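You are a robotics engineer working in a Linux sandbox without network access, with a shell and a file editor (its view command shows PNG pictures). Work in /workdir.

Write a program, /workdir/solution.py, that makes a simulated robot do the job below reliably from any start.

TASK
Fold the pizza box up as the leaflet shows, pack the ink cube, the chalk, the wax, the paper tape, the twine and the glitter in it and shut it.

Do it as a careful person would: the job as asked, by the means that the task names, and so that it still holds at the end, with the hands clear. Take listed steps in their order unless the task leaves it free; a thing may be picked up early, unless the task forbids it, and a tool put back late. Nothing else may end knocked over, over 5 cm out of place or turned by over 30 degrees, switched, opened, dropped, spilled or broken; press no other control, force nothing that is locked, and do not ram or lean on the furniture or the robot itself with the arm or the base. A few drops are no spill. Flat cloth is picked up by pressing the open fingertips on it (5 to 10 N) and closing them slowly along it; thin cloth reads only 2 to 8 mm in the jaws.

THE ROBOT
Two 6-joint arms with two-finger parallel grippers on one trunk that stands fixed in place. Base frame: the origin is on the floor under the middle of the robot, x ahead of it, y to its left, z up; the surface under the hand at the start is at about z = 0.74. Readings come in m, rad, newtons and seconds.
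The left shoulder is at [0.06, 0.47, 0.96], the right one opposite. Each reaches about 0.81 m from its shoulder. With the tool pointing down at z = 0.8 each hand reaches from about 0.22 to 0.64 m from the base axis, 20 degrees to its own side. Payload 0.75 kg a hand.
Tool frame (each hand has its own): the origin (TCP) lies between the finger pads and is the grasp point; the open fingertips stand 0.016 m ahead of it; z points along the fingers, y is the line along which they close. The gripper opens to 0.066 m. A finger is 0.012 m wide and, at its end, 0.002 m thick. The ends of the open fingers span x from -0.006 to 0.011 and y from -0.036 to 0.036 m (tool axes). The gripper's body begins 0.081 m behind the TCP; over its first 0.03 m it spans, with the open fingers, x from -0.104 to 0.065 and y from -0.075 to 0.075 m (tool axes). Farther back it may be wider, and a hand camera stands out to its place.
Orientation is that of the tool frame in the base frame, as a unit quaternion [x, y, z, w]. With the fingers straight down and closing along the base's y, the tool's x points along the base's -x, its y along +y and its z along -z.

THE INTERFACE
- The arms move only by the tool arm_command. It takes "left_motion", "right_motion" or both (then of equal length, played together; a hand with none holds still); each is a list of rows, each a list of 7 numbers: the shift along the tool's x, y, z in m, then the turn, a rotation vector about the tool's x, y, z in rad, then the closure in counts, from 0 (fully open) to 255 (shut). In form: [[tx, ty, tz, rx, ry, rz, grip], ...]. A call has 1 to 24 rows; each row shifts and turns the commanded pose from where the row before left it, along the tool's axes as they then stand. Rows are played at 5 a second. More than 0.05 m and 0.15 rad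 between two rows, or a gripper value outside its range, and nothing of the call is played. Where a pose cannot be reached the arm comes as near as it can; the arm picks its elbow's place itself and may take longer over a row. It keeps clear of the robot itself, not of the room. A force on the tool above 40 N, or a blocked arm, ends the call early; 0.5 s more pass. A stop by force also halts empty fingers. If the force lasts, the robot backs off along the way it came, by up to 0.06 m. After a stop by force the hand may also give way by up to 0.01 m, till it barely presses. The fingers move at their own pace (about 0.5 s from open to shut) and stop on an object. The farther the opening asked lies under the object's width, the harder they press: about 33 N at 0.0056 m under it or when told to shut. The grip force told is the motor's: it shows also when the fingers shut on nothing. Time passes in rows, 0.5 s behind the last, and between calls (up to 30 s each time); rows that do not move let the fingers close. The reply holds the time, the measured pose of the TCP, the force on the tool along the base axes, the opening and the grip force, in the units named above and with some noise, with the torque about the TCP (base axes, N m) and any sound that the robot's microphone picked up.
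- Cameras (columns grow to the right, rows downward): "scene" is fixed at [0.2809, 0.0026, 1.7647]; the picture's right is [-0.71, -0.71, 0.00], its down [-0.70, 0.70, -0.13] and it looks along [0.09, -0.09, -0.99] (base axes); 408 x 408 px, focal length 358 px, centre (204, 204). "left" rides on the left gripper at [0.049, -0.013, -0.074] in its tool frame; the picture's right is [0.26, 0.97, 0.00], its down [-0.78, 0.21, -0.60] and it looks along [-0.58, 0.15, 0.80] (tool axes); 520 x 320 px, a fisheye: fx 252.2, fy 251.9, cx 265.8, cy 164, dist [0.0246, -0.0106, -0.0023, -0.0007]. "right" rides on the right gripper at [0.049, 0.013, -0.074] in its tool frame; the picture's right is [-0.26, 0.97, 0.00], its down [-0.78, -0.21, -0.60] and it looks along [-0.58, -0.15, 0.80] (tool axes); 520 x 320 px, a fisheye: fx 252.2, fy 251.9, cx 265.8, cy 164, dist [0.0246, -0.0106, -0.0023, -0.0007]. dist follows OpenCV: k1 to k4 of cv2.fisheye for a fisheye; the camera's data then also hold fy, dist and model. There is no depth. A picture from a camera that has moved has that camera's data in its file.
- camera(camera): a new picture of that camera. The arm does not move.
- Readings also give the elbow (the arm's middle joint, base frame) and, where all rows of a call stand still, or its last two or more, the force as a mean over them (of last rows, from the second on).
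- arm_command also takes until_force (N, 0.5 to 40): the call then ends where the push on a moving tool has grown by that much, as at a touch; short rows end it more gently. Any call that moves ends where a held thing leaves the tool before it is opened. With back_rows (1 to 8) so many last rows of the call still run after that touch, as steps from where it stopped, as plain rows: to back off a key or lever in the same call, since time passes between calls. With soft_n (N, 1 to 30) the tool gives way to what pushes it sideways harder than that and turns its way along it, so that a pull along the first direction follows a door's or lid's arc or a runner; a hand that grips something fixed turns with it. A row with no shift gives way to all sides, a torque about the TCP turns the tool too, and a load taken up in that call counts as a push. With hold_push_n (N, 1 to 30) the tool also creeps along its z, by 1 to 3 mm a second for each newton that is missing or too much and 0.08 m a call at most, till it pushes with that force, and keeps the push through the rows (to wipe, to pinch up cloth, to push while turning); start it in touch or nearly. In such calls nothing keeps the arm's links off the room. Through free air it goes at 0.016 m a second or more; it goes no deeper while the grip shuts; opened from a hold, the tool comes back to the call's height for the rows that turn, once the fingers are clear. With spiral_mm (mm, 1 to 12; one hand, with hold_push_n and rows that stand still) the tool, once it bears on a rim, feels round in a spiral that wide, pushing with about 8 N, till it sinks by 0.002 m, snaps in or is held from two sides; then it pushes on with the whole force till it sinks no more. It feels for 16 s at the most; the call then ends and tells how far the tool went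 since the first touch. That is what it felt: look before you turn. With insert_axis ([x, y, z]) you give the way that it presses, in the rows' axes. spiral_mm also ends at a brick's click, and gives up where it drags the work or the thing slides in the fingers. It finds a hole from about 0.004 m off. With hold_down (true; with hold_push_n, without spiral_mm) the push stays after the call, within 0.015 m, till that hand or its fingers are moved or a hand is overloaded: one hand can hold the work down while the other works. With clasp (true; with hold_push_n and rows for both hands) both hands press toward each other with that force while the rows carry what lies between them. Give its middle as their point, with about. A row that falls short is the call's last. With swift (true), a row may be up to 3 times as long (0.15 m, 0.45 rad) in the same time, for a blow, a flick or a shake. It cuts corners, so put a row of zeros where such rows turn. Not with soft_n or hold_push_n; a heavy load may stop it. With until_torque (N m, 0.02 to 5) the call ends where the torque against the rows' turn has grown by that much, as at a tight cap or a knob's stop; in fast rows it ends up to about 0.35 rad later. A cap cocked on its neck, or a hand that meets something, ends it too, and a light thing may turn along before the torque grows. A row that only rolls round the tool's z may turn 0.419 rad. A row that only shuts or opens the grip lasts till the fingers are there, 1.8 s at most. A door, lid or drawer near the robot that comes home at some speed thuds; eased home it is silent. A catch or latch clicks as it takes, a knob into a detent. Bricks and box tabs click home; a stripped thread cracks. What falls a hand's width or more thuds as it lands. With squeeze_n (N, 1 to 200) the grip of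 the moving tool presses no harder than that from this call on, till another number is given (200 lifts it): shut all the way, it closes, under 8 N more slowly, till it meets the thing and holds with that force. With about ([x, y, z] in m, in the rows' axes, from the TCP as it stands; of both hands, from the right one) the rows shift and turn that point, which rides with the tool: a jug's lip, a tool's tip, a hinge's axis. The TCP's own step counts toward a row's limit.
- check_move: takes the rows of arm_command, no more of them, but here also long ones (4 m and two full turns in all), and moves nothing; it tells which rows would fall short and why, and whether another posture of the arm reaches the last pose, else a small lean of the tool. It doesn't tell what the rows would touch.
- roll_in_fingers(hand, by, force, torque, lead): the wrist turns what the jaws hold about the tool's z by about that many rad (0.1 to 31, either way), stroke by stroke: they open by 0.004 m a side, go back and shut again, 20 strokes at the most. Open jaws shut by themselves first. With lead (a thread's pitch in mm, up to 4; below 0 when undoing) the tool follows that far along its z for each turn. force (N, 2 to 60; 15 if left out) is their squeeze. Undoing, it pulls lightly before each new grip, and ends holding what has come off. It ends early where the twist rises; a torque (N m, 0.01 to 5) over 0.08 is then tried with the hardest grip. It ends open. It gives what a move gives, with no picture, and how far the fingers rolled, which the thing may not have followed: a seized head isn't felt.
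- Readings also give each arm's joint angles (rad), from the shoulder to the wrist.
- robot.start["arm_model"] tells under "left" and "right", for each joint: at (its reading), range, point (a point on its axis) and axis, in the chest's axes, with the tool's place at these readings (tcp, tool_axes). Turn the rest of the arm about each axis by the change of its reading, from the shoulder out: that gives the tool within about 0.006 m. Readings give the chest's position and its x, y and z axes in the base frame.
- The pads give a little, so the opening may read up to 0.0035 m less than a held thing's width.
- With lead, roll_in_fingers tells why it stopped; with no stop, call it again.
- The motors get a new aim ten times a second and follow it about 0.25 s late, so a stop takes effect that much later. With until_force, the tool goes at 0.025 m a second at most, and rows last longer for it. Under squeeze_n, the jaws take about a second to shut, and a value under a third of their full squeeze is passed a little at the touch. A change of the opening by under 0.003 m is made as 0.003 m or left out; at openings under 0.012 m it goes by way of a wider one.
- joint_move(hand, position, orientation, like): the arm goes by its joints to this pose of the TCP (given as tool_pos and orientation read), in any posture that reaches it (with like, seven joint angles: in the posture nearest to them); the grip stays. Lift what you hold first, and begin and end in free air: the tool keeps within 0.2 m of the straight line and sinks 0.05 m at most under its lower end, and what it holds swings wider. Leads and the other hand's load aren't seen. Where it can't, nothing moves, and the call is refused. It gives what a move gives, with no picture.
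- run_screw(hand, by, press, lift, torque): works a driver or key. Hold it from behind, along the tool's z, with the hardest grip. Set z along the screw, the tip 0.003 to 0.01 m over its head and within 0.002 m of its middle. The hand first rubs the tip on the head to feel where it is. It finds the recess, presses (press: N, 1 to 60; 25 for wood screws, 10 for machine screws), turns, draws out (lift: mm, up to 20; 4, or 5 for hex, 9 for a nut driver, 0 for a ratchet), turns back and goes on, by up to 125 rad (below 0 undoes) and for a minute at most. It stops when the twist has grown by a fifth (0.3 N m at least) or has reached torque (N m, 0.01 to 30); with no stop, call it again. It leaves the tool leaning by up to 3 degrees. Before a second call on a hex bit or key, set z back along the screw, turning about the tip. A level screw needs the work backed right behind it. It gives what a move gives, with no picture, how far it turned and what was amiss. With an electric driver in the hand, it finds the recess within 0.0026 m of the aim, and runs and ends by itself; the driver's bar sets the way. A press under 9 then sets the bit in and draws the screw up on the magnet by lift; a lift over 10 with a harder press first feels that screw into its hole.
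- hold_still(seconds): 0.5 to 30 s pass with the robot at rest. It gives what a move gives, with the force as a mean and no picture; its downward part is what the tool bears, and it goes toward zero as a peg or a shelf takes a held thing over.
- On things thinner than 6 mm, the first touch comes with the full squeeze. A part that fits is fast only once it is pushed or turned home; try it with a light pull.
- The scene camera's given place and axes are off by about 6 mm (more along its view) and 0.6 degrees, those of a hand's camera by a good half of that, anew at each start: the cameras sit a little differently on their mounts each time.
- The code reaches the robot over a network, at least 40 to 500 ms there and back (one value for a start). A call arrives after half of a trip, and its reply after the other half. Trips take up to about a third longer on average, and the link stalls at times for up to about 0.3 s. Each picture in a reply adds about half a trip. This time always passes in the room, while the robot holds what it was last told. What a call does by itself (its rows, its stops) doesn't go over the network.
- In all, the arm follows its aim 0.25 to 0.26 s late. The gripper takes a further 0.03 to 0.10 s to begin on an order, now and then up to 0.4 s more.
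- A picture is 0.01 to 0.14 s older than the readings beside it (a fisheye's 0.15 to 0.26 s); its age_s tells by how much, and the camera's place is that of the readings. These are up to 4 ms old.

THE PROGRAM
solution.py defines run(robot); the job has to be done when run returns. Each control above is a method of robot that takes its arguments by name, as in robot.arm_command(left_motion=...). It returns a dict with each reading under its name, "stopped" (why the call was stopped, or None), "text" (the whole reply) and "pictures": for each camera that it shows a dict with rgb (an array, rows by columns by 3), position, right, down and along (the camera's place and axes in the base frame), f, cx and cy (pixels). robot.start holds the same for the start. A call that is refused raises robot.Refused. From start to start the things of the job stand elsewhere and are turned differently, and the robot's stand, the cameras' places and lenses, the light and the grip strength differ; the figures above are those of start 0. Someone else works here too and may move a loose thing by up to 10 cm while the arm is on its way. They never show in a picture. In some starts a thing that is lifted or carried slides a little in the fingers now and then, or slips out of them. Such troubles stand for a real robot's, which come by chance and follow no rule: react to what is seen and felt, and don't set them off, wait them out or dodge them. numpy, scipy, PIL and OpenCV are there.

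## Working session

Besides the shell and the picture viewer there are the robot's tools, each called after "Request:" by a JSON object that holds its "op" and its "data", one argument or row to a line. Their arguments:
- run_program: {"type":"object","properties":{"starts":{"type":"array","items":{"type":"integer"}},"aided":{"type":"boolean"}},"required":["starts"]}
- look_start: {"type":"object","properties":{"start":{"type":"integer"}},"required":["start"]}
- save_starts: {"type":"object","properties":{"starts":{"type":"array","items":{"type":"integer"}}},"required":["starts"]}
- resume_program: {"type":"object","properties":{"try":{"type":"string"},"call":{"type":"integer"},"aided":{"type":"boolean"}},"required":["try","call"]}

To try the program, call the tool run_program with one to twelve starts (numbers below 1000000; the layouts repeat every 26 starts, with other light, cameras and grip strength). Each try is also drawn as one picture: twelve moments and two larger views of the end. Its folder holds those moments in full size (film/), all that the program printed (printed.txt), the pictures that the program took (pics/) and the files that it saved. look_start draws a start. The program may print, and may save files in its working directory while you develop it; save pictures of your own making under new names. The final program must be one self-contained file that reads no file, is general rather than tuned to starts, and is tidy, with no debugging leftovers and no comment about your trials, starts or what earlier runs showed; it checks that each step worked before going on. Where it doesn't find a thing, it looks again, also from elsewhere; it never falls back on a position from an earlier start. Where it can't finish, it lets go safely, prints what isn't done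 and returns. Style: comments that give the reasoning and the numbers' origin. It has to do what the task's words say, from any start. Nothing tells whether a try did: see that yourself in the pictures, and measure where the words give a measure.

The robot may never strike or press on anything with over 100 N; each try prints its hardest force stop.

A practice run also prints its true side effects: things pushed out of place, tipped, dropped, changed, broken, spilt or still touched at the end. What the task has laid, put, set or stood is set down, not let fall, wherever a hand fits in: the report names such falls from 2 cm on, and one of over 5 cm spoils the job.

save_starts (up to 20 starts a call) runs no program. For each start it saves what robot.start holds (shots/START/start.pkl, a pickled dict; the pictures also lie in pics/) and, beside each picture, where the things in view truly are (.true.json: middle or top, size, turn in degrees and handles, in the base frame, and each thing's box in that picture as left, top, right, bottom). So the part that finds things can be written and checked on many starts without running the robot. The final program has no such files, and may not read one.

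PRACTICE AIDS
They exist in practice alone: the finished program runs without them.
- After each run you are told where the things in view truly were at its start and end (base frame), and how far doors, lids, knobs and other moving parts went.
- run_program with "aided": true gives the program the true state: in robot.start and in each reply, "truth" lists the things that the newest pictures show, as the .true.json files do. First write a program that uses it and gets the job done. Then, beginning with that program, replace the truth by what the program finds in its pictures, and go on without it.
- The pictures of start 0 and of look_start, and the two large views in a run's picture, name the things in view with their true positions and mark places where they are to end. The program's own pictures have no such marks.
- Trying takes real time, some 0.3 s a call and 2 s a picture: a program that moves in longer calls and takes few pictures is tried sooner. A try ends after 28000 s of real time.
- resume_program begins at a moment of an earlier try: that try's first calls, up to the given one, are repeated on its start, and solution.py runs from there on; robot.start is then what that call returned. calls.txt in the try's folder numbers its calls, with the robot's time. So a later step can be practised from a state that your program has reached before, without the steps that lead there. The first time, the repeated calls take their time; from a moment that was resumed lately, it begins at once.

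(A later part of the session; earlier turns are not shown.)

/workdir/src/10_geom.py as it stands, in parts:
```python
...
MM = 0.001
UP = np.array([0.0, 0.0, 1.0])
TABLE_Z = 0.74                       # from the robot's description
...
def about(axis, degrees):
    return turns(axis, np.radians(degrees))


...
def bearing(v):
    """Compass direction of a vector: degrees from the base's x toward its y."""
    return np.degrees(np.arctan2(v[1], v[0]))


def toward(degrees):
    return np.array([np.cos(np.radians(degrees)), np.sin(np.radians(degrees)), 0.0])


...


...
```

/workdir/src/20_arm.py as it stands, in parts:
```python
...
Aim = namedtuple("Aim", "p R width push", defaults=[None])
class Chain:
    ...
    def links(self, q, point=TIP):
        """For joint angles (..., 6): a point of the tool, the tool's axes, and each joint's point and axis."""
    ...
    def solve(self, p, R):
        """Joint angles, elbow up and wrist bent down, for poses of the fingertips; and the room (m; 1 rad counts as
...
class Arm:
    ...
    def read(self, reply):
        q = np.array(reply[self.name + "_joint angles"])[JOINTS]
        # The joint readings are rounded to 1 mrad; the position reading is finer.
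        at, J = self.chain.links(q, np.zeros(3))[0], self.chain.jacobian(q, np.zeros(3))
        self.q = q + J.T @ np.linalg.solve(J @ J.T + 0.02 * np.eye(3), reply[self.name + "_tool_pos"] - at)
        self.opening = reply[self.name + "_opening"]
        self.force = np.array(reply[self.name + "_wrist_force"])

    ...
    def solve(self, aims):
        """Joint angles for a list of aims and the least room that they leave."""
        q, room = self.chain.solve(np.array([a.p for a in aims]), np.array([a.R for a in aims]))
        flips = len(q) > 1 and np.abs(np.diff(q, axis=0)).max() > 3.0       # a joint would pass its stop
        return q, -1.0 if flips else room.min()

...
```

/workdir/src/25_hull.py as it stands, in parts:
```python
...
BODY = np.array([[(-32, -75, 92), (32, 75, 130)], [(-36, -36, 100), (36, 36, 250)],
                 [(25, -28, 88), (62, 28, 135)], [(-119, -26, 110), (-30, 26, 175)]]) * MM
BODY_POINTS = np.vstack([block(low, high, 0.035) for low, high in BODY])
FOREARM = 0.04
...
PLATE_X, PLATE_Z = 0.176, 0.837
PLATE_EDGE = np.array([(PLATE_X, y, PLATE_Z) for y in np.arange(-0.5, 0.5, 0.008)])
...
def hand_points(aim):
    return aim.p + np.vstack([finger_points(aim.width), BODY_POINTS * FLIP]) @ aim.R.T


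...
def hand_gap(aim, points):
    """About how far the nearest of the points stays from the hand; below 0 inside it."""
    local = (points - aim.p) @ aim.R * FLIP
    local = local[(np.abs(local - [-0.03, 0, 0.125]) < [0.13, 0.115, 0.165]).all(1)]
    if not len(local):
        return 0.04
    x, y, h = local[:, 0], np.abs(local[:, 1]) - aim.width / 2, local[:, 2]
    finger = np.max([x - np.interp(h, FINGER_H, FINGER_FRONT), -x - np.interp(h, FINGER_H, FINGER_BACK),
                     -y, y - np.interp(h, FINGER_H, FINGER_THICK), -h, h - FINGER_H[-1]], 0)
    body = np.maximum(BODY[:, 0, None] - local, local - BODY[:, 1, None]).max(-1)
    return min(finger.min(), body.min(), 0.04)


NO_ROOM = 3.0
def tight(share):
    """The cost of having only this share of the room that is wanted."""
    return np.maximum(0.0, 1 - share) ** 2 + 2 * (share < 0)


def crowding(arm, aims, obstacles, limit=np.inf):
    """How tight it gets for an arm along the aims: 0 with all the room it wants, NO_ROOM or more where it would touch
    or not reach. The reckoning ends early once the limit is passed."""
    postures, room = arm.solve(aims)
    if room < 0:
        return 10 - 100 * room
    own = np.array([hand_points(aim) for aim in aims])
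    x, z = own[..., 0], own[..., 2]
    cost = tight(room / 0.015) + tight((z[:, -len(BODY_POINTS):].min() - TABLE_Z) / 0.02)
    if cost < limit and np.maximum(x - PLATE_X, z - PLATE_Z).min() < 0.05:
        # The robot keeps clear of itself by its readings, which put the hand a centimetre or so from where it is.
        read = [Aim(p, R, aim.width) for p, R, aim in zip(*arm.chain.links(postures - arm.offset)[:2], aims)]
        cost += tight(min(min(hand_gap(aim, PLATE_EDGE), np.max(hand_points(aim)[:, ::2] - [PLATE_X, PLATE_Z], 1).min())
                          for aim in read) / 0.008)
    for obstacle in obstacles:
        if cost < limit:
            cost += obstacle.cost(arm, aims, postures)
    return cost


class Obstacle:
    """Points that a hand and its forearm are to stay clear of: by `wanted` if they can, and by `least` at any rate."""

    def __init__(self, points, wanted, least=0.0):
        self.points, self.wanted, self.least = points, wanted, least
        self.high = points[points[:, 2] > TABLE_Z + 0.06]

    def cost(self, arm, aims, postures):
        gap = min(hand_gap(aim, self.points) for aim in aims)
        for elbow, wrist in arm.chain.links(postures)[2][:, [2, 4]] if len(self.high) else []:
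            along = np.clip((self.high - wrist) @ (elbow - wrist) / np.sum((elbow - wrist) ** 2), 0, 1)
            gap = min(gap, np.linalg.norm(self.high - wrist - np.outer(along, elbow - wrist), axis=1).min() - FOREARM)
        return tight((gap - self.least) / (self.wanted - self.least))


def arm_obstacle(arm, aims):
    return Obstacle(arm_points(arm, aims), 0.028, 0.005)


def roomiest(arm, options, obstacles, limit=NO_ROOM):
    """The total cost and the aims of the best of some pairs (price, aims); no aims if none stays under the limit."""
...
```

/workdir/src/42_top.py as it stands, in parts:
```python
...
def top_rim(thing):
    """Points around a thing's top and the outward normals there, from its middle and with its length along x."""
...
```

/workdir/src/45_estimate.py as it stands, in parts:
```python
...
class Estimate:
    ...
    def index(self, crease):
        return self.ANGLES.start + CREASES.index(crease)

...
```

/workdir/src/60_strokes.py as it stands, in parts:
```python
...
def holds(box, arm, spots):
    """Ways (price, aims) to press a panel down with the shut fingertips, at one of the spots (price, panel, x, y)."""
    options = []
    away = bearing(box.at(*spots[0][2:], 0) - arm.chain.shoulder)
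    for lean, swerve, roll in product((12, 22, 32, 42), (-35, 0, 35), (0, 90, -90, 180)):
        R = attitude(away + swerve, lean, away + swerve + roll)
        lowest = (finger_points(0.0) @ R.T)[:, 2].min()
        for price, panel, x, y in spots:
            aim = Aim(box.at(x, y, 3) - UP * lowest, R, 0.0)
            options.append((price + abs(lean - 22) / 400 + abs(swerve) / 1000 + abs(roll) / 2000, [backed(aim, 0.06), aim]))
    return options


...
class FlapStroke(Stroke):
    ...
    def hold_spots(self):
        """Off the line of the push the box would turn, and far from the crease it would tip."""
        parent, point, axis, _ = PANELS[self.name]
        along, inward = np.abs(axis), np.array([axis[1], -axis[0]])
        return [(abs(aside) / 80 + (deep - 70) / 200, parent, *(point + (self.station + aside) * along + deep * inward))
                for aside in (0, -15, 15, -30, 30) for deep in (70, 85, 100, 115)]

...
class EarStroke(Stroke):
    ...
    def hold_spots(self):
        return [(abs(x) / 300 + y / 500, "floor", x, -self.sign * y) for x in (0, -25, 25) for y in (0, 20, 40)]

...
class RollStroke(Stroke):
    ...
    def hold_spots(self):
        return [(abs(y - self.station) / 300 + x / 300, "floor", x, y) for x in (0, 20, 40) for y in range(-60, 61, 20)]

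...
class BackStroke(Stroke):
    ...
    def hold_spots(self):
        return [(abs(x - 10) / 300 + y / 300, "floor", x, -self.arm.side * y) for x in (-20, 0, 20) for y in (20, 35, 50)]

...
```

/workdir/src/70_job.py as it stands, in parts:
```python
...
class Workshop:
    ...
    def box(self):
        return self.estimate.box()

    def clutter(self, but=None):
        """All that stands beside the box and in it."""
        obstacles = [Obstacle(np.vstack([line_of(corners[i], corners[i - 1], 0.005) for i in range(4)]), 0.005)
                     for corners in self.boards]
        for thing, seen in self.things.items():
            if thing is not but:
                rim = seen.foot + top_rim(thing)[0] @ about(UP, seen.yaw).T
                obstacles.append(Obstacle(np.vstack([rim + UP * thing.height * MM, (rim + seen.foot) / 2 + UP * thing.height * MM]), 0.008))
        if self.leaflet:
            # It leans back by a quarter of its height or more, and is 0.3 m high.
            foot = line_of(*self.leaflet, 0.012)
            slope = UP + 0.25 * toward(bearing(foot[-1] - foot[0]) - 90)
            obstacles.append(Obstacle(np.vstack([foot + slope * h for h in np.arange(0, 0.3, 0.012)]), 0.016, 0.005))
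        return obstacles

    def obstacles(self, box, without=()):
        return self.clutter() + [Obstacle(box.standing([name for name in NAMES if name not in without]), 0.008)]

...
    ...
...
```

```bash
        def route(height, by_home):
            stops = [raised(a, max(0, TABLE_Z + height - a.p[2])) for a in (start, end)]
            stops[1:1] = [self.home(arm)] * by_home
            middle = [aim for a, b in zip(stops, stops[1:]) for aim in swing(arm, a, b._replace(width=end.width))]
            return line(start, stops[0]) + middle + line(stops[-1], end)

        options = [(height + 0.3 * by_home, (height, by_home)) for height in (0, 0.08, 0.14, 0.22) for by_home in (0, 1)]
        found = cheapest(options, lambda choice, limit: crowding(arm, route(*choice)[1::2], obstacles, limit))
        if not found:
            raise Failed(f"no free way for the {arm.name} hand")
        self.hands.follow({arm: route(*found[0][1])}, rest=1)
        if not arm.in_step:
            self.hands.jump(arm, end)
        self.estimate.drift(arm)

    def park(self, arm):
        if np.linalg.norm(arm.goal.p - self.home(arm).p) > 0.05:
            self.travel(arm, self.home(arm))

    def turn_to(self, arm, target, distance=0.1, roll=0):
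        """Bring a hand's camera to where it shows the target beyond the open fingertips."""
        away, options = bearing(target - arm.chain.shoulder), []
        for lean, swerve, turned, more in product((10, 25, 40), (0, -30, 30), range(-180, 180, 45), (0, 0.04, 0.08)):
            R = attitude(away + swerve, lean, away + swerve + turned)
            aim = Aim(target - R @ [-0.25, 0, 1] * (distance + more), R, OPEN)
            options.append((abs(wrap(swerve + turned - roll)) / 200 + lean / 300 + abs(swerve) / 300 + 5 * more, [aim]))
        self.park(self.hands.other(arm))
        _, aims = roomiest(arm, options, self.clutter() + [Obstacle(self.box.standing(), 0.03, 0.012)])
        if aims is None:
            raise Failed(f"the {arm.name} hand finds no place to look from")
        self.travel(arm, aims[0])

    def shoot(self, arm):
        """A picture from a hand that stands still, and its colours."""
        picture = self.hands.picture(arm.name)
        colours = Colours(picture)
        if arm.opening > OPEN - 0.001:
            self.estimate.see_fingers(arm.name, picture, colours)
        return picture, colours

    def look(self, arm, crease=None, angles=(), reach=30):
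        """Refine the belief by a hand's picture; a crease's angle is first sought among some angles. Tells whether
        the box was made out."""
        estimate, (picture, colours) = self.estimate, self.shoot(arm)
        rest = [name for name in NAMES if crease is None or name not in carried_by(crease)]
        mean, cov, view, share = estimate.fit(arm.name, picture, colours, reach, rest)
        if crease is not None:
            scores = search_angle(view, estimate.box(mean), colours, crease, angles)
            if scores.max() < 6:
                return False
            estimate.expect(crease, angles[scores.argmax()], 4)
            mean, cov, view, share = estimate.fit(arm.name, picture, colours, reach)
        if share > 0.5:
            estimate.believe(mean, cov)
        return share > 0.5

    def measure(self, arm, crease, angles):
        """Find a crease's angle among some angles: from where the hand is, else from other places."""
        middle = self.box.bent({crease: np.mean(angles)}).on(crease, RINGS[crease].mean(0))
        for roll in (None, 0, 70, -70):
            if roll is not None:
                self.let_go()
                self.turn_to(arm, middle, 0.08, roll)
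            if self.look(arm, crease, angles):
                return self.box.angles[crease]
        raise Failed(f"cannot make out the {crease}")

    def watch(self, turns_tried=range(-24, 25, 4)):
        """Find the box in a picture from the scene camera. Tells whether it is no longer where it was believed."""
        estimate, picture = self.estimate, self.hands.picture("scene")
        colours = Colours(picture)
        move, score, still = find_box(estimate.view("scene", picture), colours, self.box, turns_tried)
        moved = score > still + 0.1 and score > 0.3
        if moved:
            estimate.loosen(0.02, 6, move)
            estimate.believe(*estimate.fit("scene", picture, colours, 5)[:2])
        return moved

    def survey(self):
        """With both hands out of the way, find all that is on the table."""
        for arm in self.arms:
            self.park(arm)
        self.watch(range(-60, 61, 3))
        estimate, picture = self.estimate, self.hands.picture("scene")
        colours = Colours(picture)
        mean, cov, view, share = estimate.fit("scene", picture, colours, 5)
        if share < 0.5:
            raise Failed("the box is not to be seen")
        estimate.believe(mean, cov)
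        self.boards = find_boards(view, colours)
        self.leaflet = find_leaflet(view, colours, box_outlines(self.box) + self.boards) or self.leaflet
        for thing in THINGS:
            if not self.packed(thing):
                places = [(corners.mean(0), 0.14) for corners in self.boards]
                seen = max((find_thing(view, colours, thing, *place) for place in places), key=lambda s: s.score, default=None)
                if seen is None or seen.score < 0.3:
                    seen = find_thing(view, colours, thing, np.array([0.42, 0, TABLE_Z]), 0.5)
                self.things[thing] = seen

    def packed(self, thing):
        """Whether a thing was last seen on the box's floor, clear of where the flap (x) and the wings (y) will go."""
        if thing not in self.things:
            return False
        seen = self.things[thing]
        rim = self.box.local(seen.foot + top_rim(thing)[0] @ about(UP, seen.yaw).T)
        return -52 < rim[:, 0].min() and rim[:, 0].max() < 64 and np.abs(rim[:, 1]).max() < 78

    def calibrate(self):
        """Learn each arm's errors from views of the flat blank, nearer and nearer and with the wrist turned."""
        for arm in self.arms:
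            for x, distance, roll in ((30, 0.2, 0), (60, 0.14, 80), (-20, 0.11, -80), (20, 0.09, 0)):
                self.turn_to(arm, self.box.at(x, 50 * arm.side, 0), distance, roll)
                self.look(arm, reach=45)

    # -- holding the box down

    HOLD = 15.0                          # N; with less the push on an edge slides the box

    def hold(self, arm, aims):
        """Press the box down with the shut fingertips; the aims were made for the box as it is believed now."""
        box = self.box
        self.travel(arm, aims[0])
        self.look(arm)
        aim = box.carry(aims, self.box)[-1]
        near = line(arm.goal, raised(aim, 0.006))
        self.holder = arm
        self.hands.follow({arm: near + line(near[-1], aim, 0.003) + [aim._replace(push=-UP * self.HOLD * s) for s in (0.3, 0.6, 1)]})
        arm.way[:] = 0                   # from here on the joints' friction helps to hold the box, whichever way

    def push(self, arm, aims, **options):
        """Play aims that push on the box, while the hand that holds it down pushes back along the table."""
        pushes = [np.zeros(3) if aim.push is None else aim.push for aim in aims]
        back = [Aim(None, None, 0.0, -UP * self.HOLD - 0.8 * push * [1, 1, 0]) for push in pushes]
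        return self.hands.follow({arm: aims, self.holder: back}, **options)

    def let_go(self):
        arm, self.holder = self.holder, None
        if arm:
            lifted = raised(arm.goal, 0.008)
            self.hands.follow({arm: [raised(arm.goal, 0.003), lifted] + line(lifted, backed(arm.goal, 0.06))})

    def withdraw(self):
        """After a mishap: ease all pushes, let go of any card and lift both hands straight out."""
        self.holder = None
        for arm in self.arms:
            with suppress(Failed, self.hands.robot.Refused):
                here = arm.now._replace(width=min(OPEN, arm.opening + 0.012) if arm.opening > 0.001 else 0.0)
                if here.p[2] < TABLE_Z + 0.12:
                    self.hands.follow({arm: [here]}, rest=3, squeeze_n=200)
                    self.hands.move(arm, raised(backed(here, 0.02), 0.045), step=0.01)
        self.estimate.loosen(0.01, 5)


# ---------------------------------------------------------------- planning

Plan = namedtuple("Plan", "total stroke helps box")
# The slides that are weighed: along x and y, and the turn in degrees.
SLIDES = np.array(list(product(np.arange(-8, 9) * 0.015, np.arange(-7, 8) * 0.015, range(-40, 41, 8))))


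def slid(points, box, moves):
    """Points that ride with the box, after each of these moves."""
    return (points - box.origin) @ turns(UP, np.radians(-moves[:, 2])) + (box.origin + moves * [1, 1, 0])[:, None]


def strain(arm, options, box, moves):
    """For each move of the box, the rough cost of an arm's best option (price, aims): by its reach and the base plate."""
    best = np.full(len(moves), np.inf)
    for price, aims in options:
        wrists = slid(np.array([aim.p + aim.R @ arm.chain.wrist_in_tool for aim in aims]), box, moves)
        room = arm.chain.span - np.linalg.norm(wrists - arm.chain.shoulder, axis=-1).max(1)
        points = np.vstack([hand_points(aim) for aim in aims])
        low = points[points[:, 2] < PLATE_Z + 0.01]
        gap = slid(low[cv2.convexHull(np.float32(low[:, :2]), returnPoints=False)[:, 0]], box, moves)[..., 0].min(1) - PLATE_X
        best = np.minimum(best, price + tight(room / 0.03) + tight(gap / 0.02))
    return best


class Planner(Workshop):
    """Picks the stroke for each step, and slides the box to where both hands have room for it."""

    def plan(self, box, strokes):
        """The stroke, with the other hand's part in it, that leaves the most room with the box in this pose."""
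        best, still = Plan(NO_ROOM, None, None, box), self.obstacles(box, strokes[0].touches)
        good = [pair for arm in self.arms for pair in cheapest([(s.price, s) for s in strokes if s.arm is arm],
                                                               lambda s, limit: crowding(arm, s.outline(box), still, limit), 4)]
        for total, stroke in sorted(good, key=lambda pair: pair[0]):
            other, helps = self.hands.other(stroke.arm), []
            for options, card, working in stroke.helps(box, other) if total < best.total else []:
                obstacles = [arm_obstacle(stroke.arm, working), Obstacle(card, 0.008)] + self.clutter()
                more, aims = roomiest(other, options, obstacles, best.total - total)
                total, helps = total + more, helps + [aims]
            if total < best.total:
                best = Plan(total, stroke, helps, box)
        return best

    def gaps(self, box, moves):
        """For each move, the room (m) between the box's footprint and the boards, the leaflet and the loose things."""
        points = np.vstack(box_outlines(box))
        corners = np.float32(points[points[:, 2] < TABLE_Z + 0.03, :2])
        hull = cv2.approxPolyDP(cv2.convexHull(corners), 0.001, True)[:, 0]
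        normals = np.array([unit([b[1] - a[1], a[0] - b[0]]) for a, b in zip(hull, np.roll(hull, -1, 0))])
        others = np.vstack([obstacle.points for obstacle in self.clutter()] + [[0, 0, TABLE_Z]])
        others = others[(others[:, 2] < TABLE_Z + 0.03) & (np.abs(box.local(others)[:, :2]) > [69, 86]).any(1)][::2]
        seen_from_box = (others - box.origin - (moves * [1, 1, 0])[:, None]) @ turns(UP, np.radians(moves[:, 2])) + box.origin
        return (np.float32(seen_from_box[..., :2] @ normals.T) - (normals * hull).sum(1)).max(-1).min(-1)

    def grip_for(self, box, move):
        """The cost, the arm and the aim for pinching a side wall and sliding the box by a move."""
        best = (NO_ROOM, None, None)
        for arm in self.arms:
            if box.angles["side" + arm.mark] > 65:
                options = [(price, [raised(aim, 0.05), aim, *box.carry([aim, raised(aim, 0.05)], box.slid(move))])
                           for price, aim in side_grips(box, arm)]
                total, aims = roomiest(arm, options, self.clutter(), best[0])
                best = (total, arm, aims[1]) if aims else best
        return best

    def better_place(self, strokes, now):
        """The slide after which a step costs least, if that is under what it costs now."""
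        box, rough = self.box, np.inf
        gaps, least = self.gaps(box, SLIDES), min(0.003, self.gaps(box, np.zeros((1, 3)))[0] - 0.002)
        moves, gaps = SLIDES[gaps > least], gaps[gaps > least]
        for arm in {stroke.arm for stroke in strokes}:
            own, other = [s for s in strokes if s.arm is arm], self.hands.other(arm)
            helps = min(own, key=lambda s: s.price).helps(box, other)
            rough = np.minimum(rough, strain(arm, [(s.price, s.outline(box)) for s in own], box, moves)
                               + sum(strain(other, options[::max(1, len(options) // 40) | 1], box, moves) for options, _, _ in helps))
        # Square and midway between the arms, the box is more likely to suit the steps after this one, too.
        rough += (0.5 * tight((gaps - least) / (0.016 - least)) + np.abs(box.origin[1] + moves[:, 1]) + np.abs(box.yaw + moves[:, 2]) / 300
                  + 0.3 * np.linalg.norm(moves[:, :2], axis=1))
        best, tried = (now, None), []
        for move in moves[np.argsort(rough)[:300]]:
            if len(tried) >= (3 if best[0] < 1.5 else 8):
                break
            new = all((np.abs(move - old) > [0.02, 0.02, 10]).any() for old in tried)
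            if new and self.gaps(box, np.outer(np.linspace(0, 1, 8), move)).min() > least:
                tried.append(move)
                effort = 0.3 + 0.3 * self.grip_for(box, move)[0]
                total = self.plan(box.slid(move), strokes).total + effort if effort < 1.2 else np.inf
                best = (total, move) if total < best[0] else best
        return best[1]

    def slide(self, move):
        """Take the box by a side wall and slide it over the table."""
        hands, planned = self.hands, self.box
        _, arm, grip = self.grip_for(planned, move)
        self.park(hands.other(arm))
        self.arrive(arm, raised(grip._replace(width=OPEN), 0.05))
        box, end = self.box, planned.slid(move)
        grip, = planned.carry([grip], box)
        move = np.array([*(end.origin - box.origin)[:2], end.yaw - box.yaw])
        hands.move(arm, grip, step=0.015)
        hands.follow({arm: [grip._replace(width=0.0)]}, rest=4, squeeze_n=15)
        if arm.opening < 0.0005:
            raise Failed("the fingers missed the side wall")
        inside = [thing for thing in self.things if self.packed(thing)]
        steps = np.linspace(0, 1, 6 + int(max(np.linalg.norm(move[:2]) / 0.01, abs(move[2]) / 3)))
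        hands.follow({arm: [box.carry([grip._replace(width=0.0)], box.slid(move * s))[0] for s in steps]})
        self.estimate.loosen(0.005, 3, move)
        for thing in inside:
            seen = self.things[thing]
            self.things[thing] = seen._replace(foot=slid(seen.foot[None], box, move[None])[0, 0], yaw=seen.yaw + move[2])
        hands.follow({arm: [arm.goal._replace(width=0.03)]}, rest=2, squeeze_n=200)
        hands.move(arm, raised(arm.goal._replace(width=OPEN), 0.05), rest=1)
        self.look(arm)

    def arrive(self, arm, aim):
        """Go to where a hand starts work on the box, and make sure that the box is still there."""
        self.travel(arm, aim)
        if self.watch():
            raise Failed("the box has been moved")
        if not self.look(arm):
            raise Failed(f"the {arm.name} hand does not make out the box")

    def arrange(self, strokes):
        """The plan for a step, with the box slid to a better place if the room is scant here."""
        plan = self.plan(self.box, strokes)
        for _ in range(2):
            move = self.better_place(strokes, plan.total) if plan.total > 1.0 else None
            if move is None:
                break
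            self.slide(move)
            plan = self.plan(self.box, strokes)
            if plan.total < 2:
                break
        if plan.stroke is None:
            raise Failed("the hands have no room for it")
        return plan

    def get_ready(self, strokes):
        """Plan a step, hold the box down and bring the working hand over its start."""
        self.let_go()
        plan = self.arrange(strokes)
        arm = plan.stroke.arm
        self.park(arm)
        self.hold(self.hands.other(arm), plan.box.carry(plan.helps[0], self.box))
        self.arrive(arm, plan.stroke.outline(self.box)[0])
        return plan
EOF
python3 - <<'EOF'
s=open('/workdir/src/10_geom.py').read()
s=s.replace('''def block(low''','''def line_of(a, b, step):
    """Points from a to b, at most a step apart."""
    return np.linspace(a, b, int(np.linalg.norm(np.subtract(b, a)) / step) + 2)


def block(low''')
open('/workdir/src/10_geom.py','w').write(s)
EOF
mv src/80_fold.py /tmp/80_old.py
cat > lay.py <<'EOF'
import json,glob,pickle,time,sys,numpy as np
exec(''.join(open(f).read() for f in sorted(glob.glob('/workdir/src/[0-9]*.py'))+['/workdir/src/dbg.py']))
def layout(i):
    T={}
    for f in glob.glob(f'/workdir/shots/{i}/**/*.true.json',recursive=True):
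        j=json.load(open(f)); j=j if isinstance(j,list) else j.get('things',j)
        for t in j: T[t['name']]=t
    b=T['pizza box']
    box=Box(np.array([*b['centre'][:2],0.7415]),about(UP,wrap(b['yaw']+90)),{n:0 for n in CREASES})
    return box,T,pickle.load(open(f'/workdir/shots/{i}/start.pkl','rb'))
class Dummy:
    def __init__(s,start): s.start=start
def shop(i,cls):
    box,T,s=layout(i)
    W=cls(Dummy(s)); E=W.estimate
    E.mean[E.POSE]=[*box.origin[:2],np.radians(box.yaw)]
    for trio in (THINGS[:3],THINGS[3:]):
        c=np.array([T[t.name]['centre'] for t in trio]); d=max((a-b for a in c for b in c),key=np.linalg.norm)
        tb=[t for k,t in T.items() if k.endswith('board') and np.linalg.norm(np.array(t['centre'])-c.mean(0))<0.05]
        mid,yaw=(np.array(tb[0]['centre']),tb[0]['yaw']+90) if tb else (c.mean(0),bearing(d))
        W.boards.append(np.array([*mid[:2],0.748])+rectangle(0.24,0.085)@about(UP,yaw).T)
        for t in trio: W.things[t]=Sighting(1,np.array([*T[t.name]['centre'][:2],0.748]),T[t.name]['yaw'])
    pic=s['pictures']['scene']; C=Colours(pic); v=View(pic)
    move,_,_=find_box(v,C,box,[-2,0,2]); v=v.moved(np.array([-move[0],-move[1],0,0,0,0]))
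    W.leaflet=find_leaflet(v,C,box_outlines(box)+W.boards)
    return W
def why(arm, aims, obstacles):
    postures, room = arm.solve(aims)
    own = np.array([hand_points(aim) for aim in aims]); x, z = own[..., 0], own[..., 2]
    return "room %.0f plate %.0f table %.0f"%(room*1000, 1000*np.maximum(x - PLATE_X, z - PLATE_Z).min(), 1000*(z[:, -len(BODY_POINTS):].min() - TABLE_Z)), [round(1000*min(hand_gap(a,p) for a in aims)) for p in [PLATE_EDGE]+[o.points for o in obstacles]]
EOF
cat > dry.py <<'EOF'
from lay import *
class Dry(Planner):
    def slide(self,move):
        self.estimate.loosen(0,0,move); b=self.box; self.log+=" [%.0f %.0f %.0f]"%(b.origin[0]*1000,b.origin[1]*1000,b.yaw)
def dry(i):
    W=shop(i,Dry); W.log="%2d [%.0f %.0f %.0f]"%(i,*W.box.origin[:2]*1000,W.box.yaw); E=W.estimate; t0=time.time(); A=W.arms
    def step(tag,strokes,after):
        try:
            p=W.arrange(strokes); W.log+=" %s%s%.1f"%(tag,p.stroke.arm.name[0].upper(),p.total)
        except Failed: W.log+=" %s=FAIL"%tag
        for k,v in after.items(): E.expect(k,v,1)
    sides=[(a,FlapStroke.options([a],"side"+a.mark,143,(0,-25,25,-50,50))) for a in A]
    for a,st in sorted(sides,key=lambda p:W.plan(W.box,p[1]).total): step("s",st,{"side"+a.mark:81})
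    for a in A:
        for e in ("front ear","back ear"): step(e[0],EarStroke.options([a],e+a.mark,152),{e+a.mark:86})
    step("F",FrontStroke.options(A,"front",88,(0,-15,15)),dict(front=48,top=29,inner=3))
    step("R",RollStroke.options(A),{"front":90,"top":90,"inner":90,"side+":90,"side-":90,"front ear+":90,"front ear-":90})
    for a in A: step("w",FlapStroke.options([a],"wing"+a.mark,165,(184,164,204)),{"wing"+a.mark:95})
    step("fl",FlapStroke.options(A,"flap",110,(0,-25,25,-50,50)),dict(flap=63))
    step("B",BackStroke.options(A,95),dict(back=43))
    W.things={}
    step("L",LidStroke.options(A,"back",90,(0,-20,20)),{})
    print(W.log,"%.0fs"%(time.time()-t0),flush=True)
for i in map(int,sys.argv[1:]): dry(i)
EOF
export OMP_NUM_THREADS=1 OPENBLAS_NUM_THREADS=1; (python3 dry.py 0 2 & python3 dry.py 23 7; wait)
```

```text
 0 [360 -14 -4] sR0.7 sL1.1 fL0.5 bL0.6 fR0.6 bR0.6 [390 31 -28] FL1.2 RL0.5 [285 31 -4] wL0.5 [225 1 -4] wR1.1 flR0.6 [330 -14 -4] BR1.2 LR0.7 111s
23 [365 -168 17] sR1.7 [335 -63 1] sL0.9 fL0.8 bL0.6 fR0.6 bR0.6 [365 -63 -39] FL1.0 [380 -108 1] RL0.8 [260 -18 1] wL0.5 wR1.1 [215 -3 -15] flR0.7 [335 -3 -7] BR1.1 LR0.7 118s
 2 [355 36 -7] sR0.8 [340 6 1] sL1.0 fL0.8 bL0.6 fR0.6 bR0.6 [340 96 -39] FL0.7 [400 51 -47] RL0.5 [280 66 -7] wL0.5 wR1.0 [160 36 1] flR0.7 [280 21 -15] BR1.7 LR0.9 98s
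 7 [312 -66 37] sL0.8 [372 -21 -3] sR0.9 fL0.6 bL0.6 fR0.6 bR0.6 [432 9 37] FR1.1 RR0.4 [312 -36 13] wL0.8 wR0.8 [237 -6 -19] flR0.6 [297 -6 -11] BR1.1 LR0.9 105s
```

```bash
cd /workdir && python3 - <<'EOF'
s=open('src/70_job.py').read()
s=s.replace("others = np.vstack([obstacle.points for obstacle in self.clutter()] + [[0, 0, TABLE_Z]])","others = np.vstack([obstacle.points for obstacle in self.clutter()] + [PLATE_EDGE * [1, 1, 0] + [0.02, 0, TABLE_Z]])")
s=s.replace("the room (m) between the box's footprint and the boards, the leaflet and the loose things.","the room (m) between the box's footprint and all beside it, the table's near edge included.")
s=s.replace("if plan.total > 1.0 else","if plan.total > 1.4 else").replace("np.abs(box.yaw + moves[:, 2]) / 300","np.abs(box.yaw + moves[:, 2]) / 150")
open('src/70_job.py','w').write(s)
EOF
export OMP_NUM_THREADS=1 OPENBLAS_NUM_THREADS=1; python3 -m cProfile -s tottime dry.py 0 | head -40 | cut -c1-170
```

```text
 0 [360 -14 -4] sR0.7 sL1.1 fL0.5 bL0.6 fR0.6 bR0.6 [390 31 -28] FL1.2 RL0.5 [300 31 -4] wL0.5 wR1.5 [300 1 12] flL0.8 BL1.2 LL0.9 104s
         56181965 function calls (55934867 primitive calls) in 104.418 seconds

   Ordered by: internal time

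   ncalls  tottime  percall  cumtime  percall filename:lineno(function)
  1804686   22.491    0.000   22.491    0.000 {method 'reduce' of 'numpy.ufunc' objects}
   176800   18.715    0.000   41.151    0.000 <string>:271(hand_gap)
   787812    6.353    0.000    9.131    0.000 <string>:31(turns)
   116878    6.260    0.000   22.828    0.000 <string>:140(solve)
    73286    5.173    0.000   63.774    0.001 <string>:319(cost)
    80564    3.593    0.000   12.085    0.000 <string>:118(links)
   251199    3.360    0.000   10.971    0.000 numeric.py:1556(cross)
  1507279    2.653    0.000    4.192    0.000 numeric.py:1420(normalize_axis_tuple)
   139648    1.893    0.000    1.999    0.000 numeric.py:910(outer)
   498469    1.887    0.000    1.887    0.000 {built-in method numpy._core._multiarray_umath.interp}
   753597    1.851    0.000    6.880    0.000 numeric.py:1482(moveaxis)
   278014    1.846    0.000    2.139    0.000 shape_base.py:380(stack)
   179126    1.699    0.000    2.880    0.000 <string>:259(hand_points)
  1617017    1.682    0.000    1.682    0.000 {built-in method numpy.array}
   898785    1.512    0.000    2.081    0.000 _twodim_base_impl.py:176(eye)
   116712    1.070    0.000   97.361    0.001 <string>:292(crowding)
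   145635    0.994    0.000    4.051    0.000 _linalg.py:2623(norm)
   379857    0.961    0.000    0.961    0.000 _methods.py:98(_clip)
   238226    0.890    0.000    0.890    0.000 <string>:287(tight)
   116878    0.764    0.000   25.036    0.000 <string>:199(solve)
       24    0.717    0.030    0.999    0.042 <string>:1608(gaps)
    80582    0.687    0.000    0.971    0.000 _stride_tricks_impl.py:340(_broadcast_to)
6000367/5999049    0.673    0.000    0.673    0.000 {built-in method builtins.len}
   326053    0.663    0.000    2.131    0.000 fromnumeric.py:69(_wrapreduction)
   498469    0.596    0.000    2.866    0.000 _function_base_impl.py:1527(interp)
   116870    0.583    0.000    0.665    0.000 _function_base_impl.py:1391(diff)
  3014558    0.538    0.000    0.777    0.000 numeric.py:1469(<genexpr>)
   183401    0.536    0.000    1.031    0.000 shape_base.py:220(vstack)
   379857    0.456    0.000    1.948    0.000 fromnumeric.py:2241(clip)
  2655765    0.445    0.000    0.445    0.000 {built-in method numpy.lib.array_utils.normalize_axis_index}
   139716    0.413    0.000    0.495    0.000 <string>:499(at)
     4414    0.399    0.000    1.039    0.000 <string>:392(panel_frames)
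      156    0.394    0.003    1.594    0.010 <string>:1079(holds)
   877906    0.385    0.000    1.897    0.000 {method 'min' of 'numpy.ndarray' objects}
```

```bash
cd /workdir && python3 - <<'EOF'
s=open('src/25_hull.py').read()
a=s.index("def crowding"); b=s.index("def arm_obstacle")
s=s[:a]+'''def crowding(arm, aims, obstacles, limit=np.inf):
    """How tight it gets for an arm along the aims: 0 with all the room it wants, NO_ROOM or more where it would touch
    or not reach. The reckoning ends early once the limit is passed."""
    postures, room = arm.solve(aims)
    if room < 0:
        return np.inf
    own = np.array([hand_points(aim) for aim in aims])
    cost = tight(room / 0.015) + tight((own[:, -len(BODY_POINTS):, 2].min() - TABLE_Z) / 0.02)
    for obstacle in obstacles:
        if cost < limit:
            cost += obstacle.cost(aims, own)
    if cost < limit:
        joints = arm.chain.links(postures)[2]
        cost += sum(obstacle.forearm_cost(joints[:, 4], joints[:, 2]) for obstacle in obstacles)
    if cost < limit and (own[..., ::2] - [PLATE_X, PLATE_Z]).max(-1).min() < 0.05:
        # The robot keeps clear of itself by its readings, which put the hand a centimetre or so from where it is.
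        read = [Aim(p, R, aim.width) for p, R, aim in zip(*arm.chain.links(postures - arm.offset)[:2], aims)]
        cost += tight(min(min(hand_gap(aim, PLATE_EDGE), np.max(hand_points(aim)[:, ::2] - [PLATE_X, PLATE_Z], 1).min())
                          for aim in read) / 0.008)
    return cost


class Obstacle:
    """Points that a hand and its forearm are to stay clear of: by `wanted` if they can, and by `least` at any rate."""

    def __init__(self, points, wanted, least=0.0):
        self.points, self.wanted, self.least = points, wanted, least
        self.low, self.high = points.min(0, initial=np.inf) - wanted, points.max(0, initial=-np.inf) + wanted
        self.tall = points[points[:, 2] > TABLE_Z + 0.06][::3]

    def price(self, gap):
        return tight((gap - self.least) / (self.wanted - self.least))

    def cost(self, aims, own):
        """For a hand at these aims, where it has the points `own`."""
        near = ((own.max(1) > self.low) & (own.min(1) < self.high)).all(1)
        return self.price(min((hand_gap(aim, self.points) for aim, look in zip(aims, near) if look), default=np.inf))

    def forearm_cost(self, wrists, elbows):
        to, bone = self.tall[:, None] - wrists, elbows - wrists
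        along = np.clip((to * bone).sum(-1) / (bone * bone).sum(-1), 0, 1)
        return self.price(np.linalg.norm(to - along[..., None] * bone, axis=-1).min(initial=np.inf) - FOREARM)


'''+s[b:]
s=s.replace('''    local = local[(np.abs(local - [-0.03, 0, 0.125]) < [0.13, 0.115, 0.165]).all(1)]
    if not len(local):
        return 0.04
    x, y, h = local[:, 0], np.abs(local[:, 1]) - aim.width / 2, local[:, 2]
''','''    x, y, h = local.T
    local = local[(np.abs(x + 0.03) < 0.125) & (np.abs(y) < 0.11) & (np.abs(h - 0.125) < 0.16)].T
    if not local.size:
        return 0.035
    x, y, h = local[0], np.abs(local[1]) - aim.width / 2, local[2]
''').replace('''    body = np.maximum(BODY[:, 0, None] - local, local - BODY[:, 1, None]).max(-1)
    return min(finger.min(), body.min(), 0.04)''','''    body = np.maximum(BODY[:, 0, :, None] - local, local - BODY[:, 1, :, None]).max(1)
    return min(finger.min(), body.min(), 0.035)''')
open('src/25_hull.py','w').write(s)
s=open('src/60_strokes.py').read()
s=s.replace("product((12, 22, 32, 42), (-35, 0, 35), (0, 90, -90, 180))","product((15, 28, 42), (-35, 0, 35), (0, 90, -90, 180))")
s=s.replace("for aside in (0, -15, 15, -30, 30) for deep in (70, 85, 100, 115)]","for aside in (0, -20, 20) for deep in (75, 95, 115)]")
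s=s.replace("for x in (0, -25, 25) for y in (0, 20, 40)]","for x in (0, -25, 25) for y in (5, 35)]")
s=s.replace("for x in (0, 20, 40) for y in range(-60, 61, 20)]","for x in (10, 35) for y in range(-60, 61, 30)]")
s=s.replace("for x in (-20, 0, 20) for y in (20, 35, 50)]","for x in (-20, 0, 20) for y in (25, 45)]")
open('src/60_strokes.py','w').write(s)
s=open('src/70_job.py').read()
a=s.index("        obstacles = [Obstacle(np.vstack([line_of(corners"); b=s.index("    def obstacles(")
s=s[:a]+'''        boards = [line_of(corners[i], corners[i - 1], 0.005) for corners in self.boards for i in range(4)]
        things = [seen.foot + share * top_rim(thing)[0] @ about(UP, seen.yaw).T + UP * thing.height * MM
                  for thing, seen in self.things.items() if thing is not but for share in (1, 0.5)]
        leaflet = []
        if self.leaflet:                 # it leans back by a quarter of its height or more, and is 0.3 m high
            foot = line_of(*self.leaflet, 0.012)
            leaflet = [foot + h * (UP + 0.25 * toward(bearing(foot[-1] - foot[0]) - 90)) for h in np.arange(0, 0.3, 0.012)]
        return [Obstacle(np.vstack(parts), *room) for parts, room in
                ((boards, (0.005, -0.002)), (things, (0.008, 0.0)), (leaflet, (0.016, 0.005))) if parts]

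'''+s[b:]
s=s.replace("still, limit), 4)]","still, limit), 3)]")
s=s.replace('''                obstacles = [arm_obstacle(stroke.arm, working), Obstacle(card, 0.008)] + self.clutter()''','''                obstacles = [arm_obstacle(stroke.arm, working), Obstacle(card, 0.008)] + still[:-1]''')
open('src/70_job.py','w').write(s)
s=open('src/10_geom.py').read()
open('src/10_geom.py','w').write(s)
EOF
export OMP_NUM_THREADS=1 OPENBLAS_NUM_THREADS=1; (python3 dry.py 0 1 2 3 4 5 6 7 8 9 10 11 12 > /tmp/a & python3 dry.py 13 14 15 16 17 18 19 20 21 22 23 24 25 > /tmp/b; wait; cat /tmp/a /tmp/b)
```

```text
 0 [360 -14 -4] sR0.7 sL1.3 fL0.6 bL0.6 fR0.6 bR0.6 [390 31 -28] FL1.4 RL0.5 [300 31 -4] wL0.5 [285 -59 4] wR1.2 [300 1 12] flL0.8 [330 -14 -4] BL1.1 LR0.7 25s
 1 [375 51 18] sL0.8 [375 66 2] sR1.2 fL0.6 bL0.6 fR0.6 bR0.8 [405 96 2] FR1.2 RR0.8 [285 36 2] wL0.5 wR0.9 flL1.1 [315 6 2] BR1.2 LL0.7 23s
 2 [355 36 -7] sR0.8 [355 66 1] sL1.3 fL0.6 bL0.6 fR0.6 bR0.6 F=FAIL RL1.4 [295 36 1] wL0.5 wR0.9 [295 21 9] flL0.8 [325 21 1] BR1.2 LL0.7 20s
 3 [345 -82 -6] sR0.7 sL1.3 fL0.6 bL0.9 fR0.7 bR0.6 [375 23 -46] FL0.8 RL0.5 [300 8 -14] wL0.6 [285 -52 2] wR1.2 [300 -52 -14] flR0.8 [330 -37 2] BR1.0 LR0.7 19s
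 4 [375 39 -10] sR0.8 [405 69 -2] sL1.3 fL0.7 bL0.5 fR0.6 [375 9 -2] bR0.6 [420 54 -2] FR1.2 RR1.2 [300 24 -2] wL0.5 [300 39 -2] wR0.9 [300 54 14] flL0.8 [330 39 -2] BL1.1 LL0.7 30s
 5 [363 -42 31] sR1.1 [378 -27 -1] sL1.2 fL0.6 bL0.6 fR0.6 bR0.6 [378 -87 23] FR1.1 RR0.7 [288 3 -1] wL0.6 wR1.5 [303 48 15] flL0.8 [333 33 -1] BL1.1 LL0.7 28s
 6 [305 -106 22] sL0.9 [395 -46 -2] sR1.2 fL0.6 bL0.8 fR0.6 bR0.5 FL1.4 RL1.2 [275 -1 -2] wL0.5 wR1.5 flR1.3 [320 -1 -2] BL1.1 LR0.8 17s
 7 [312 -66 37] sL0.8 [402 -51 -3] sR1.2 fL0.6 [372 -21 5] bL0.6 fR0.6 bR0.6 [387 -36 37] FR1.2 RR0.6 [297 -21 -3] wL0.7 wR1.5 [297 -66 -11] flR0.8 [327 -21 -3] BL1.1 LR0.8 28s
 8 [327 49 -9] sR0.8 [402 34 -1] sL1.2 fL0.6 bL0.6 fR0.6 bR0.6 [372 -26 23] FR0.9 RR1.2 [282 19 -1] wL0.5 [312 4 7] wR0.9 [312 4 15] flL0.9 [312 34 -1] BL1.2 LL0.8 29s
 9 [313 31 -30] sR1.0 [373 1 2] sL1.2 fL0.6 bL0.6 fR0.6 bR0.6 [388 1 -14] FL1.0 RL0.9 [283 1 2] wL0.6 wR1.4 [298 16 10] flL0.8 [328 -29 2] BR1.0 LR0.7 29s
10 [350 10 23] sL0.9 [365 10 -1] sR1.2 fL0.6 bL0.6 fR0.6 bR0.6 [380 100 -17] FL1.1 RR1.2 [290 40 -1] wL0.5 wR0.9 [305 55 15] flL0.8 [335 25 -1] BL1.2 LL0.7 24s
11 [342 32 -8] sR0.8 [372 77 0] sL1.3 fL0.6 bL0.6 fR0.6 bR0.8 [387 47 -24] FL1.1 RL0.6 wL1.0 [297 32 0] wR0.9 [297 32 8] flL0.9 [327 62 0] BL1.1 LL0.8 36s
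12 [360 59 -7] sL0.8 sR1.4 fL0.5 bL0.6 fR0.9 bR0.6 F=FAIL RR2.3 wL1.1 [300 29 1] wR0.9 [315 -1 25] flL0.6 [315 59 1] BL1.1 LL1.2 31s
13 [370 10 34] sR0.8 [370 55 10] sL1.3 fL0.8 bL0.6 fR0.6 [370 70 -6] bR0.6 [370 55 18] FR1.1 RR0.8 [295 40 -6] wL0.5 [295 55 -6] wR1.0 [310 40 18] flL0.8 [340 -5 -6] BL1.2 LR0.7 26s
14 [348 47 8] sL0.7 sR1.4 fL0.7 bL0.6 fR0.6 bR0.6 [408 92 -8] FR1.2 RR0.7 [288 17 0] wL0.5 [288 47 0] wR0.9 flL1.3 [318 47 0] BL1.1 LL0.8 23s
15 [378 -116 -19] sL0.6 sR1.5 fL0.6 [363 -56 -3] bL0.6 fR0.6 bR0.6 [378 -101 -35] FL0.9 RL0.6 [288 -71 -3] wL0.9 wR1.6 flR1.0 [318 -101 -3] BR1.2 [303 -71 -3] LR1.2 23s
16 [397 -113 -32] sL0.6 [382 -83 0] sR1.3 fL0.6 bL1.3 fR0.7 bR0.5 [412 -113 0] FL1.0 RL0.9 [307 -23 0] wL0.7 wR1.5 [292 -23 -8] flR0.8 [322 -53 0] BR1.1 LR0.8 24s
17 [351 67 10] sL0.8 sR1.4 fL0.8 bL0.6 fR0.6 bR1.2 [411 97 2] FR1.2 RR0.9 [291 37 2] wL0.5 wR0.9 flL1.2 [321 7 2] BR1.1 LL0.7 21s
18 [369 -66 -16] sL0.9 sR1.4 fL0.7 [369 -51 0] bL0.6 fR0.6 bR0.5 [384 -96 -40] FL1.0 RL0.5 [279 -51 0] wL0.7 wR1.3 flR1.1 [324 -21 0] BR1.2 LR0.7 20s
19 [345 -93 17] sL0.9 [375 -33 -7] sR1.3 fL0.6 bL0.7 fR0.6 bR0.6 [420 -78 1] FL1.2 RL1.4 [300 12 -15] wL0.6 [285 -48 1] wR1.3 flR1.3 [345 -48 1] BR1.1 LR0.7 25s
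20 [306 15 -3] sR0.8 sL1.4 fL1.4 bL0.7 [366 0 -3] fR0.6 bR0.6 [381 -60 29] FR1.1 RR0.6 [291 30 -3] wL0.6 [291 30 5] wR0.9 flL1.0 [321 0 -3] BL1.1 LR0.7 17s
21 [372 -40 -19] sR0.7 [402 5 -3] sL1.3 fL0.6 bL0.6 fR0.6 bR0.6 [402 -25 -3] FL1.3 RL1.2 [297 20 -3] wL0.5 [327 -10 5] wR1.1 [297 -10 -11] flR0.8 [327 -10 -3] BL1.0 LR0.7 33s
22 [342 54 -14] sR0.8 [357 24 2] sL1.2 fL0.6 bL0.6 fR0.6 bR0.6 F=FAIL RL1.8 wL1.1 wR1.3 [297 9 10] flL0.9 [327 9 2] BR1.2 LL0.7 25s
23 [365 -168 17] sR1.8 [380 -63 -15] sL1.2 fL0.6 [365 -33 1] bL0.6 fR0.6 bR0.6 [380 -93 -31] FL1.1 RL0.6 [290 -18 1] wL0.7 wR1.4 [305 -48 -15] flR0.8 [335 -33 1] BR1.1 LR0.7 22s
24 [344 -1 10] sL0.8 [404 -1 2] sR1.2 fL0.6 bL0.6 fR0.6 bR0.6 [389 -1 18] FR1.3 RR0.8 [284 29 2] wL0.5 [284 -46 2] wR1.2 [299 14 10] flL0.9 [329 -31 2] BR1.0 LR0.7 45s
25 [349 -35 15] sL0.8 [364 -50 -1] sR1.3 fL0.6 bL0.6 fR0.6 bR0.6 [364 -35 23] FR0.9 [394 -50 39] RR0.6 [289 10 -1] wL0.5 [319 -5 7] wR0.9 [289 25 7] flL0.9 [319 25 -1] BL1.2 LL0.7 40s
```

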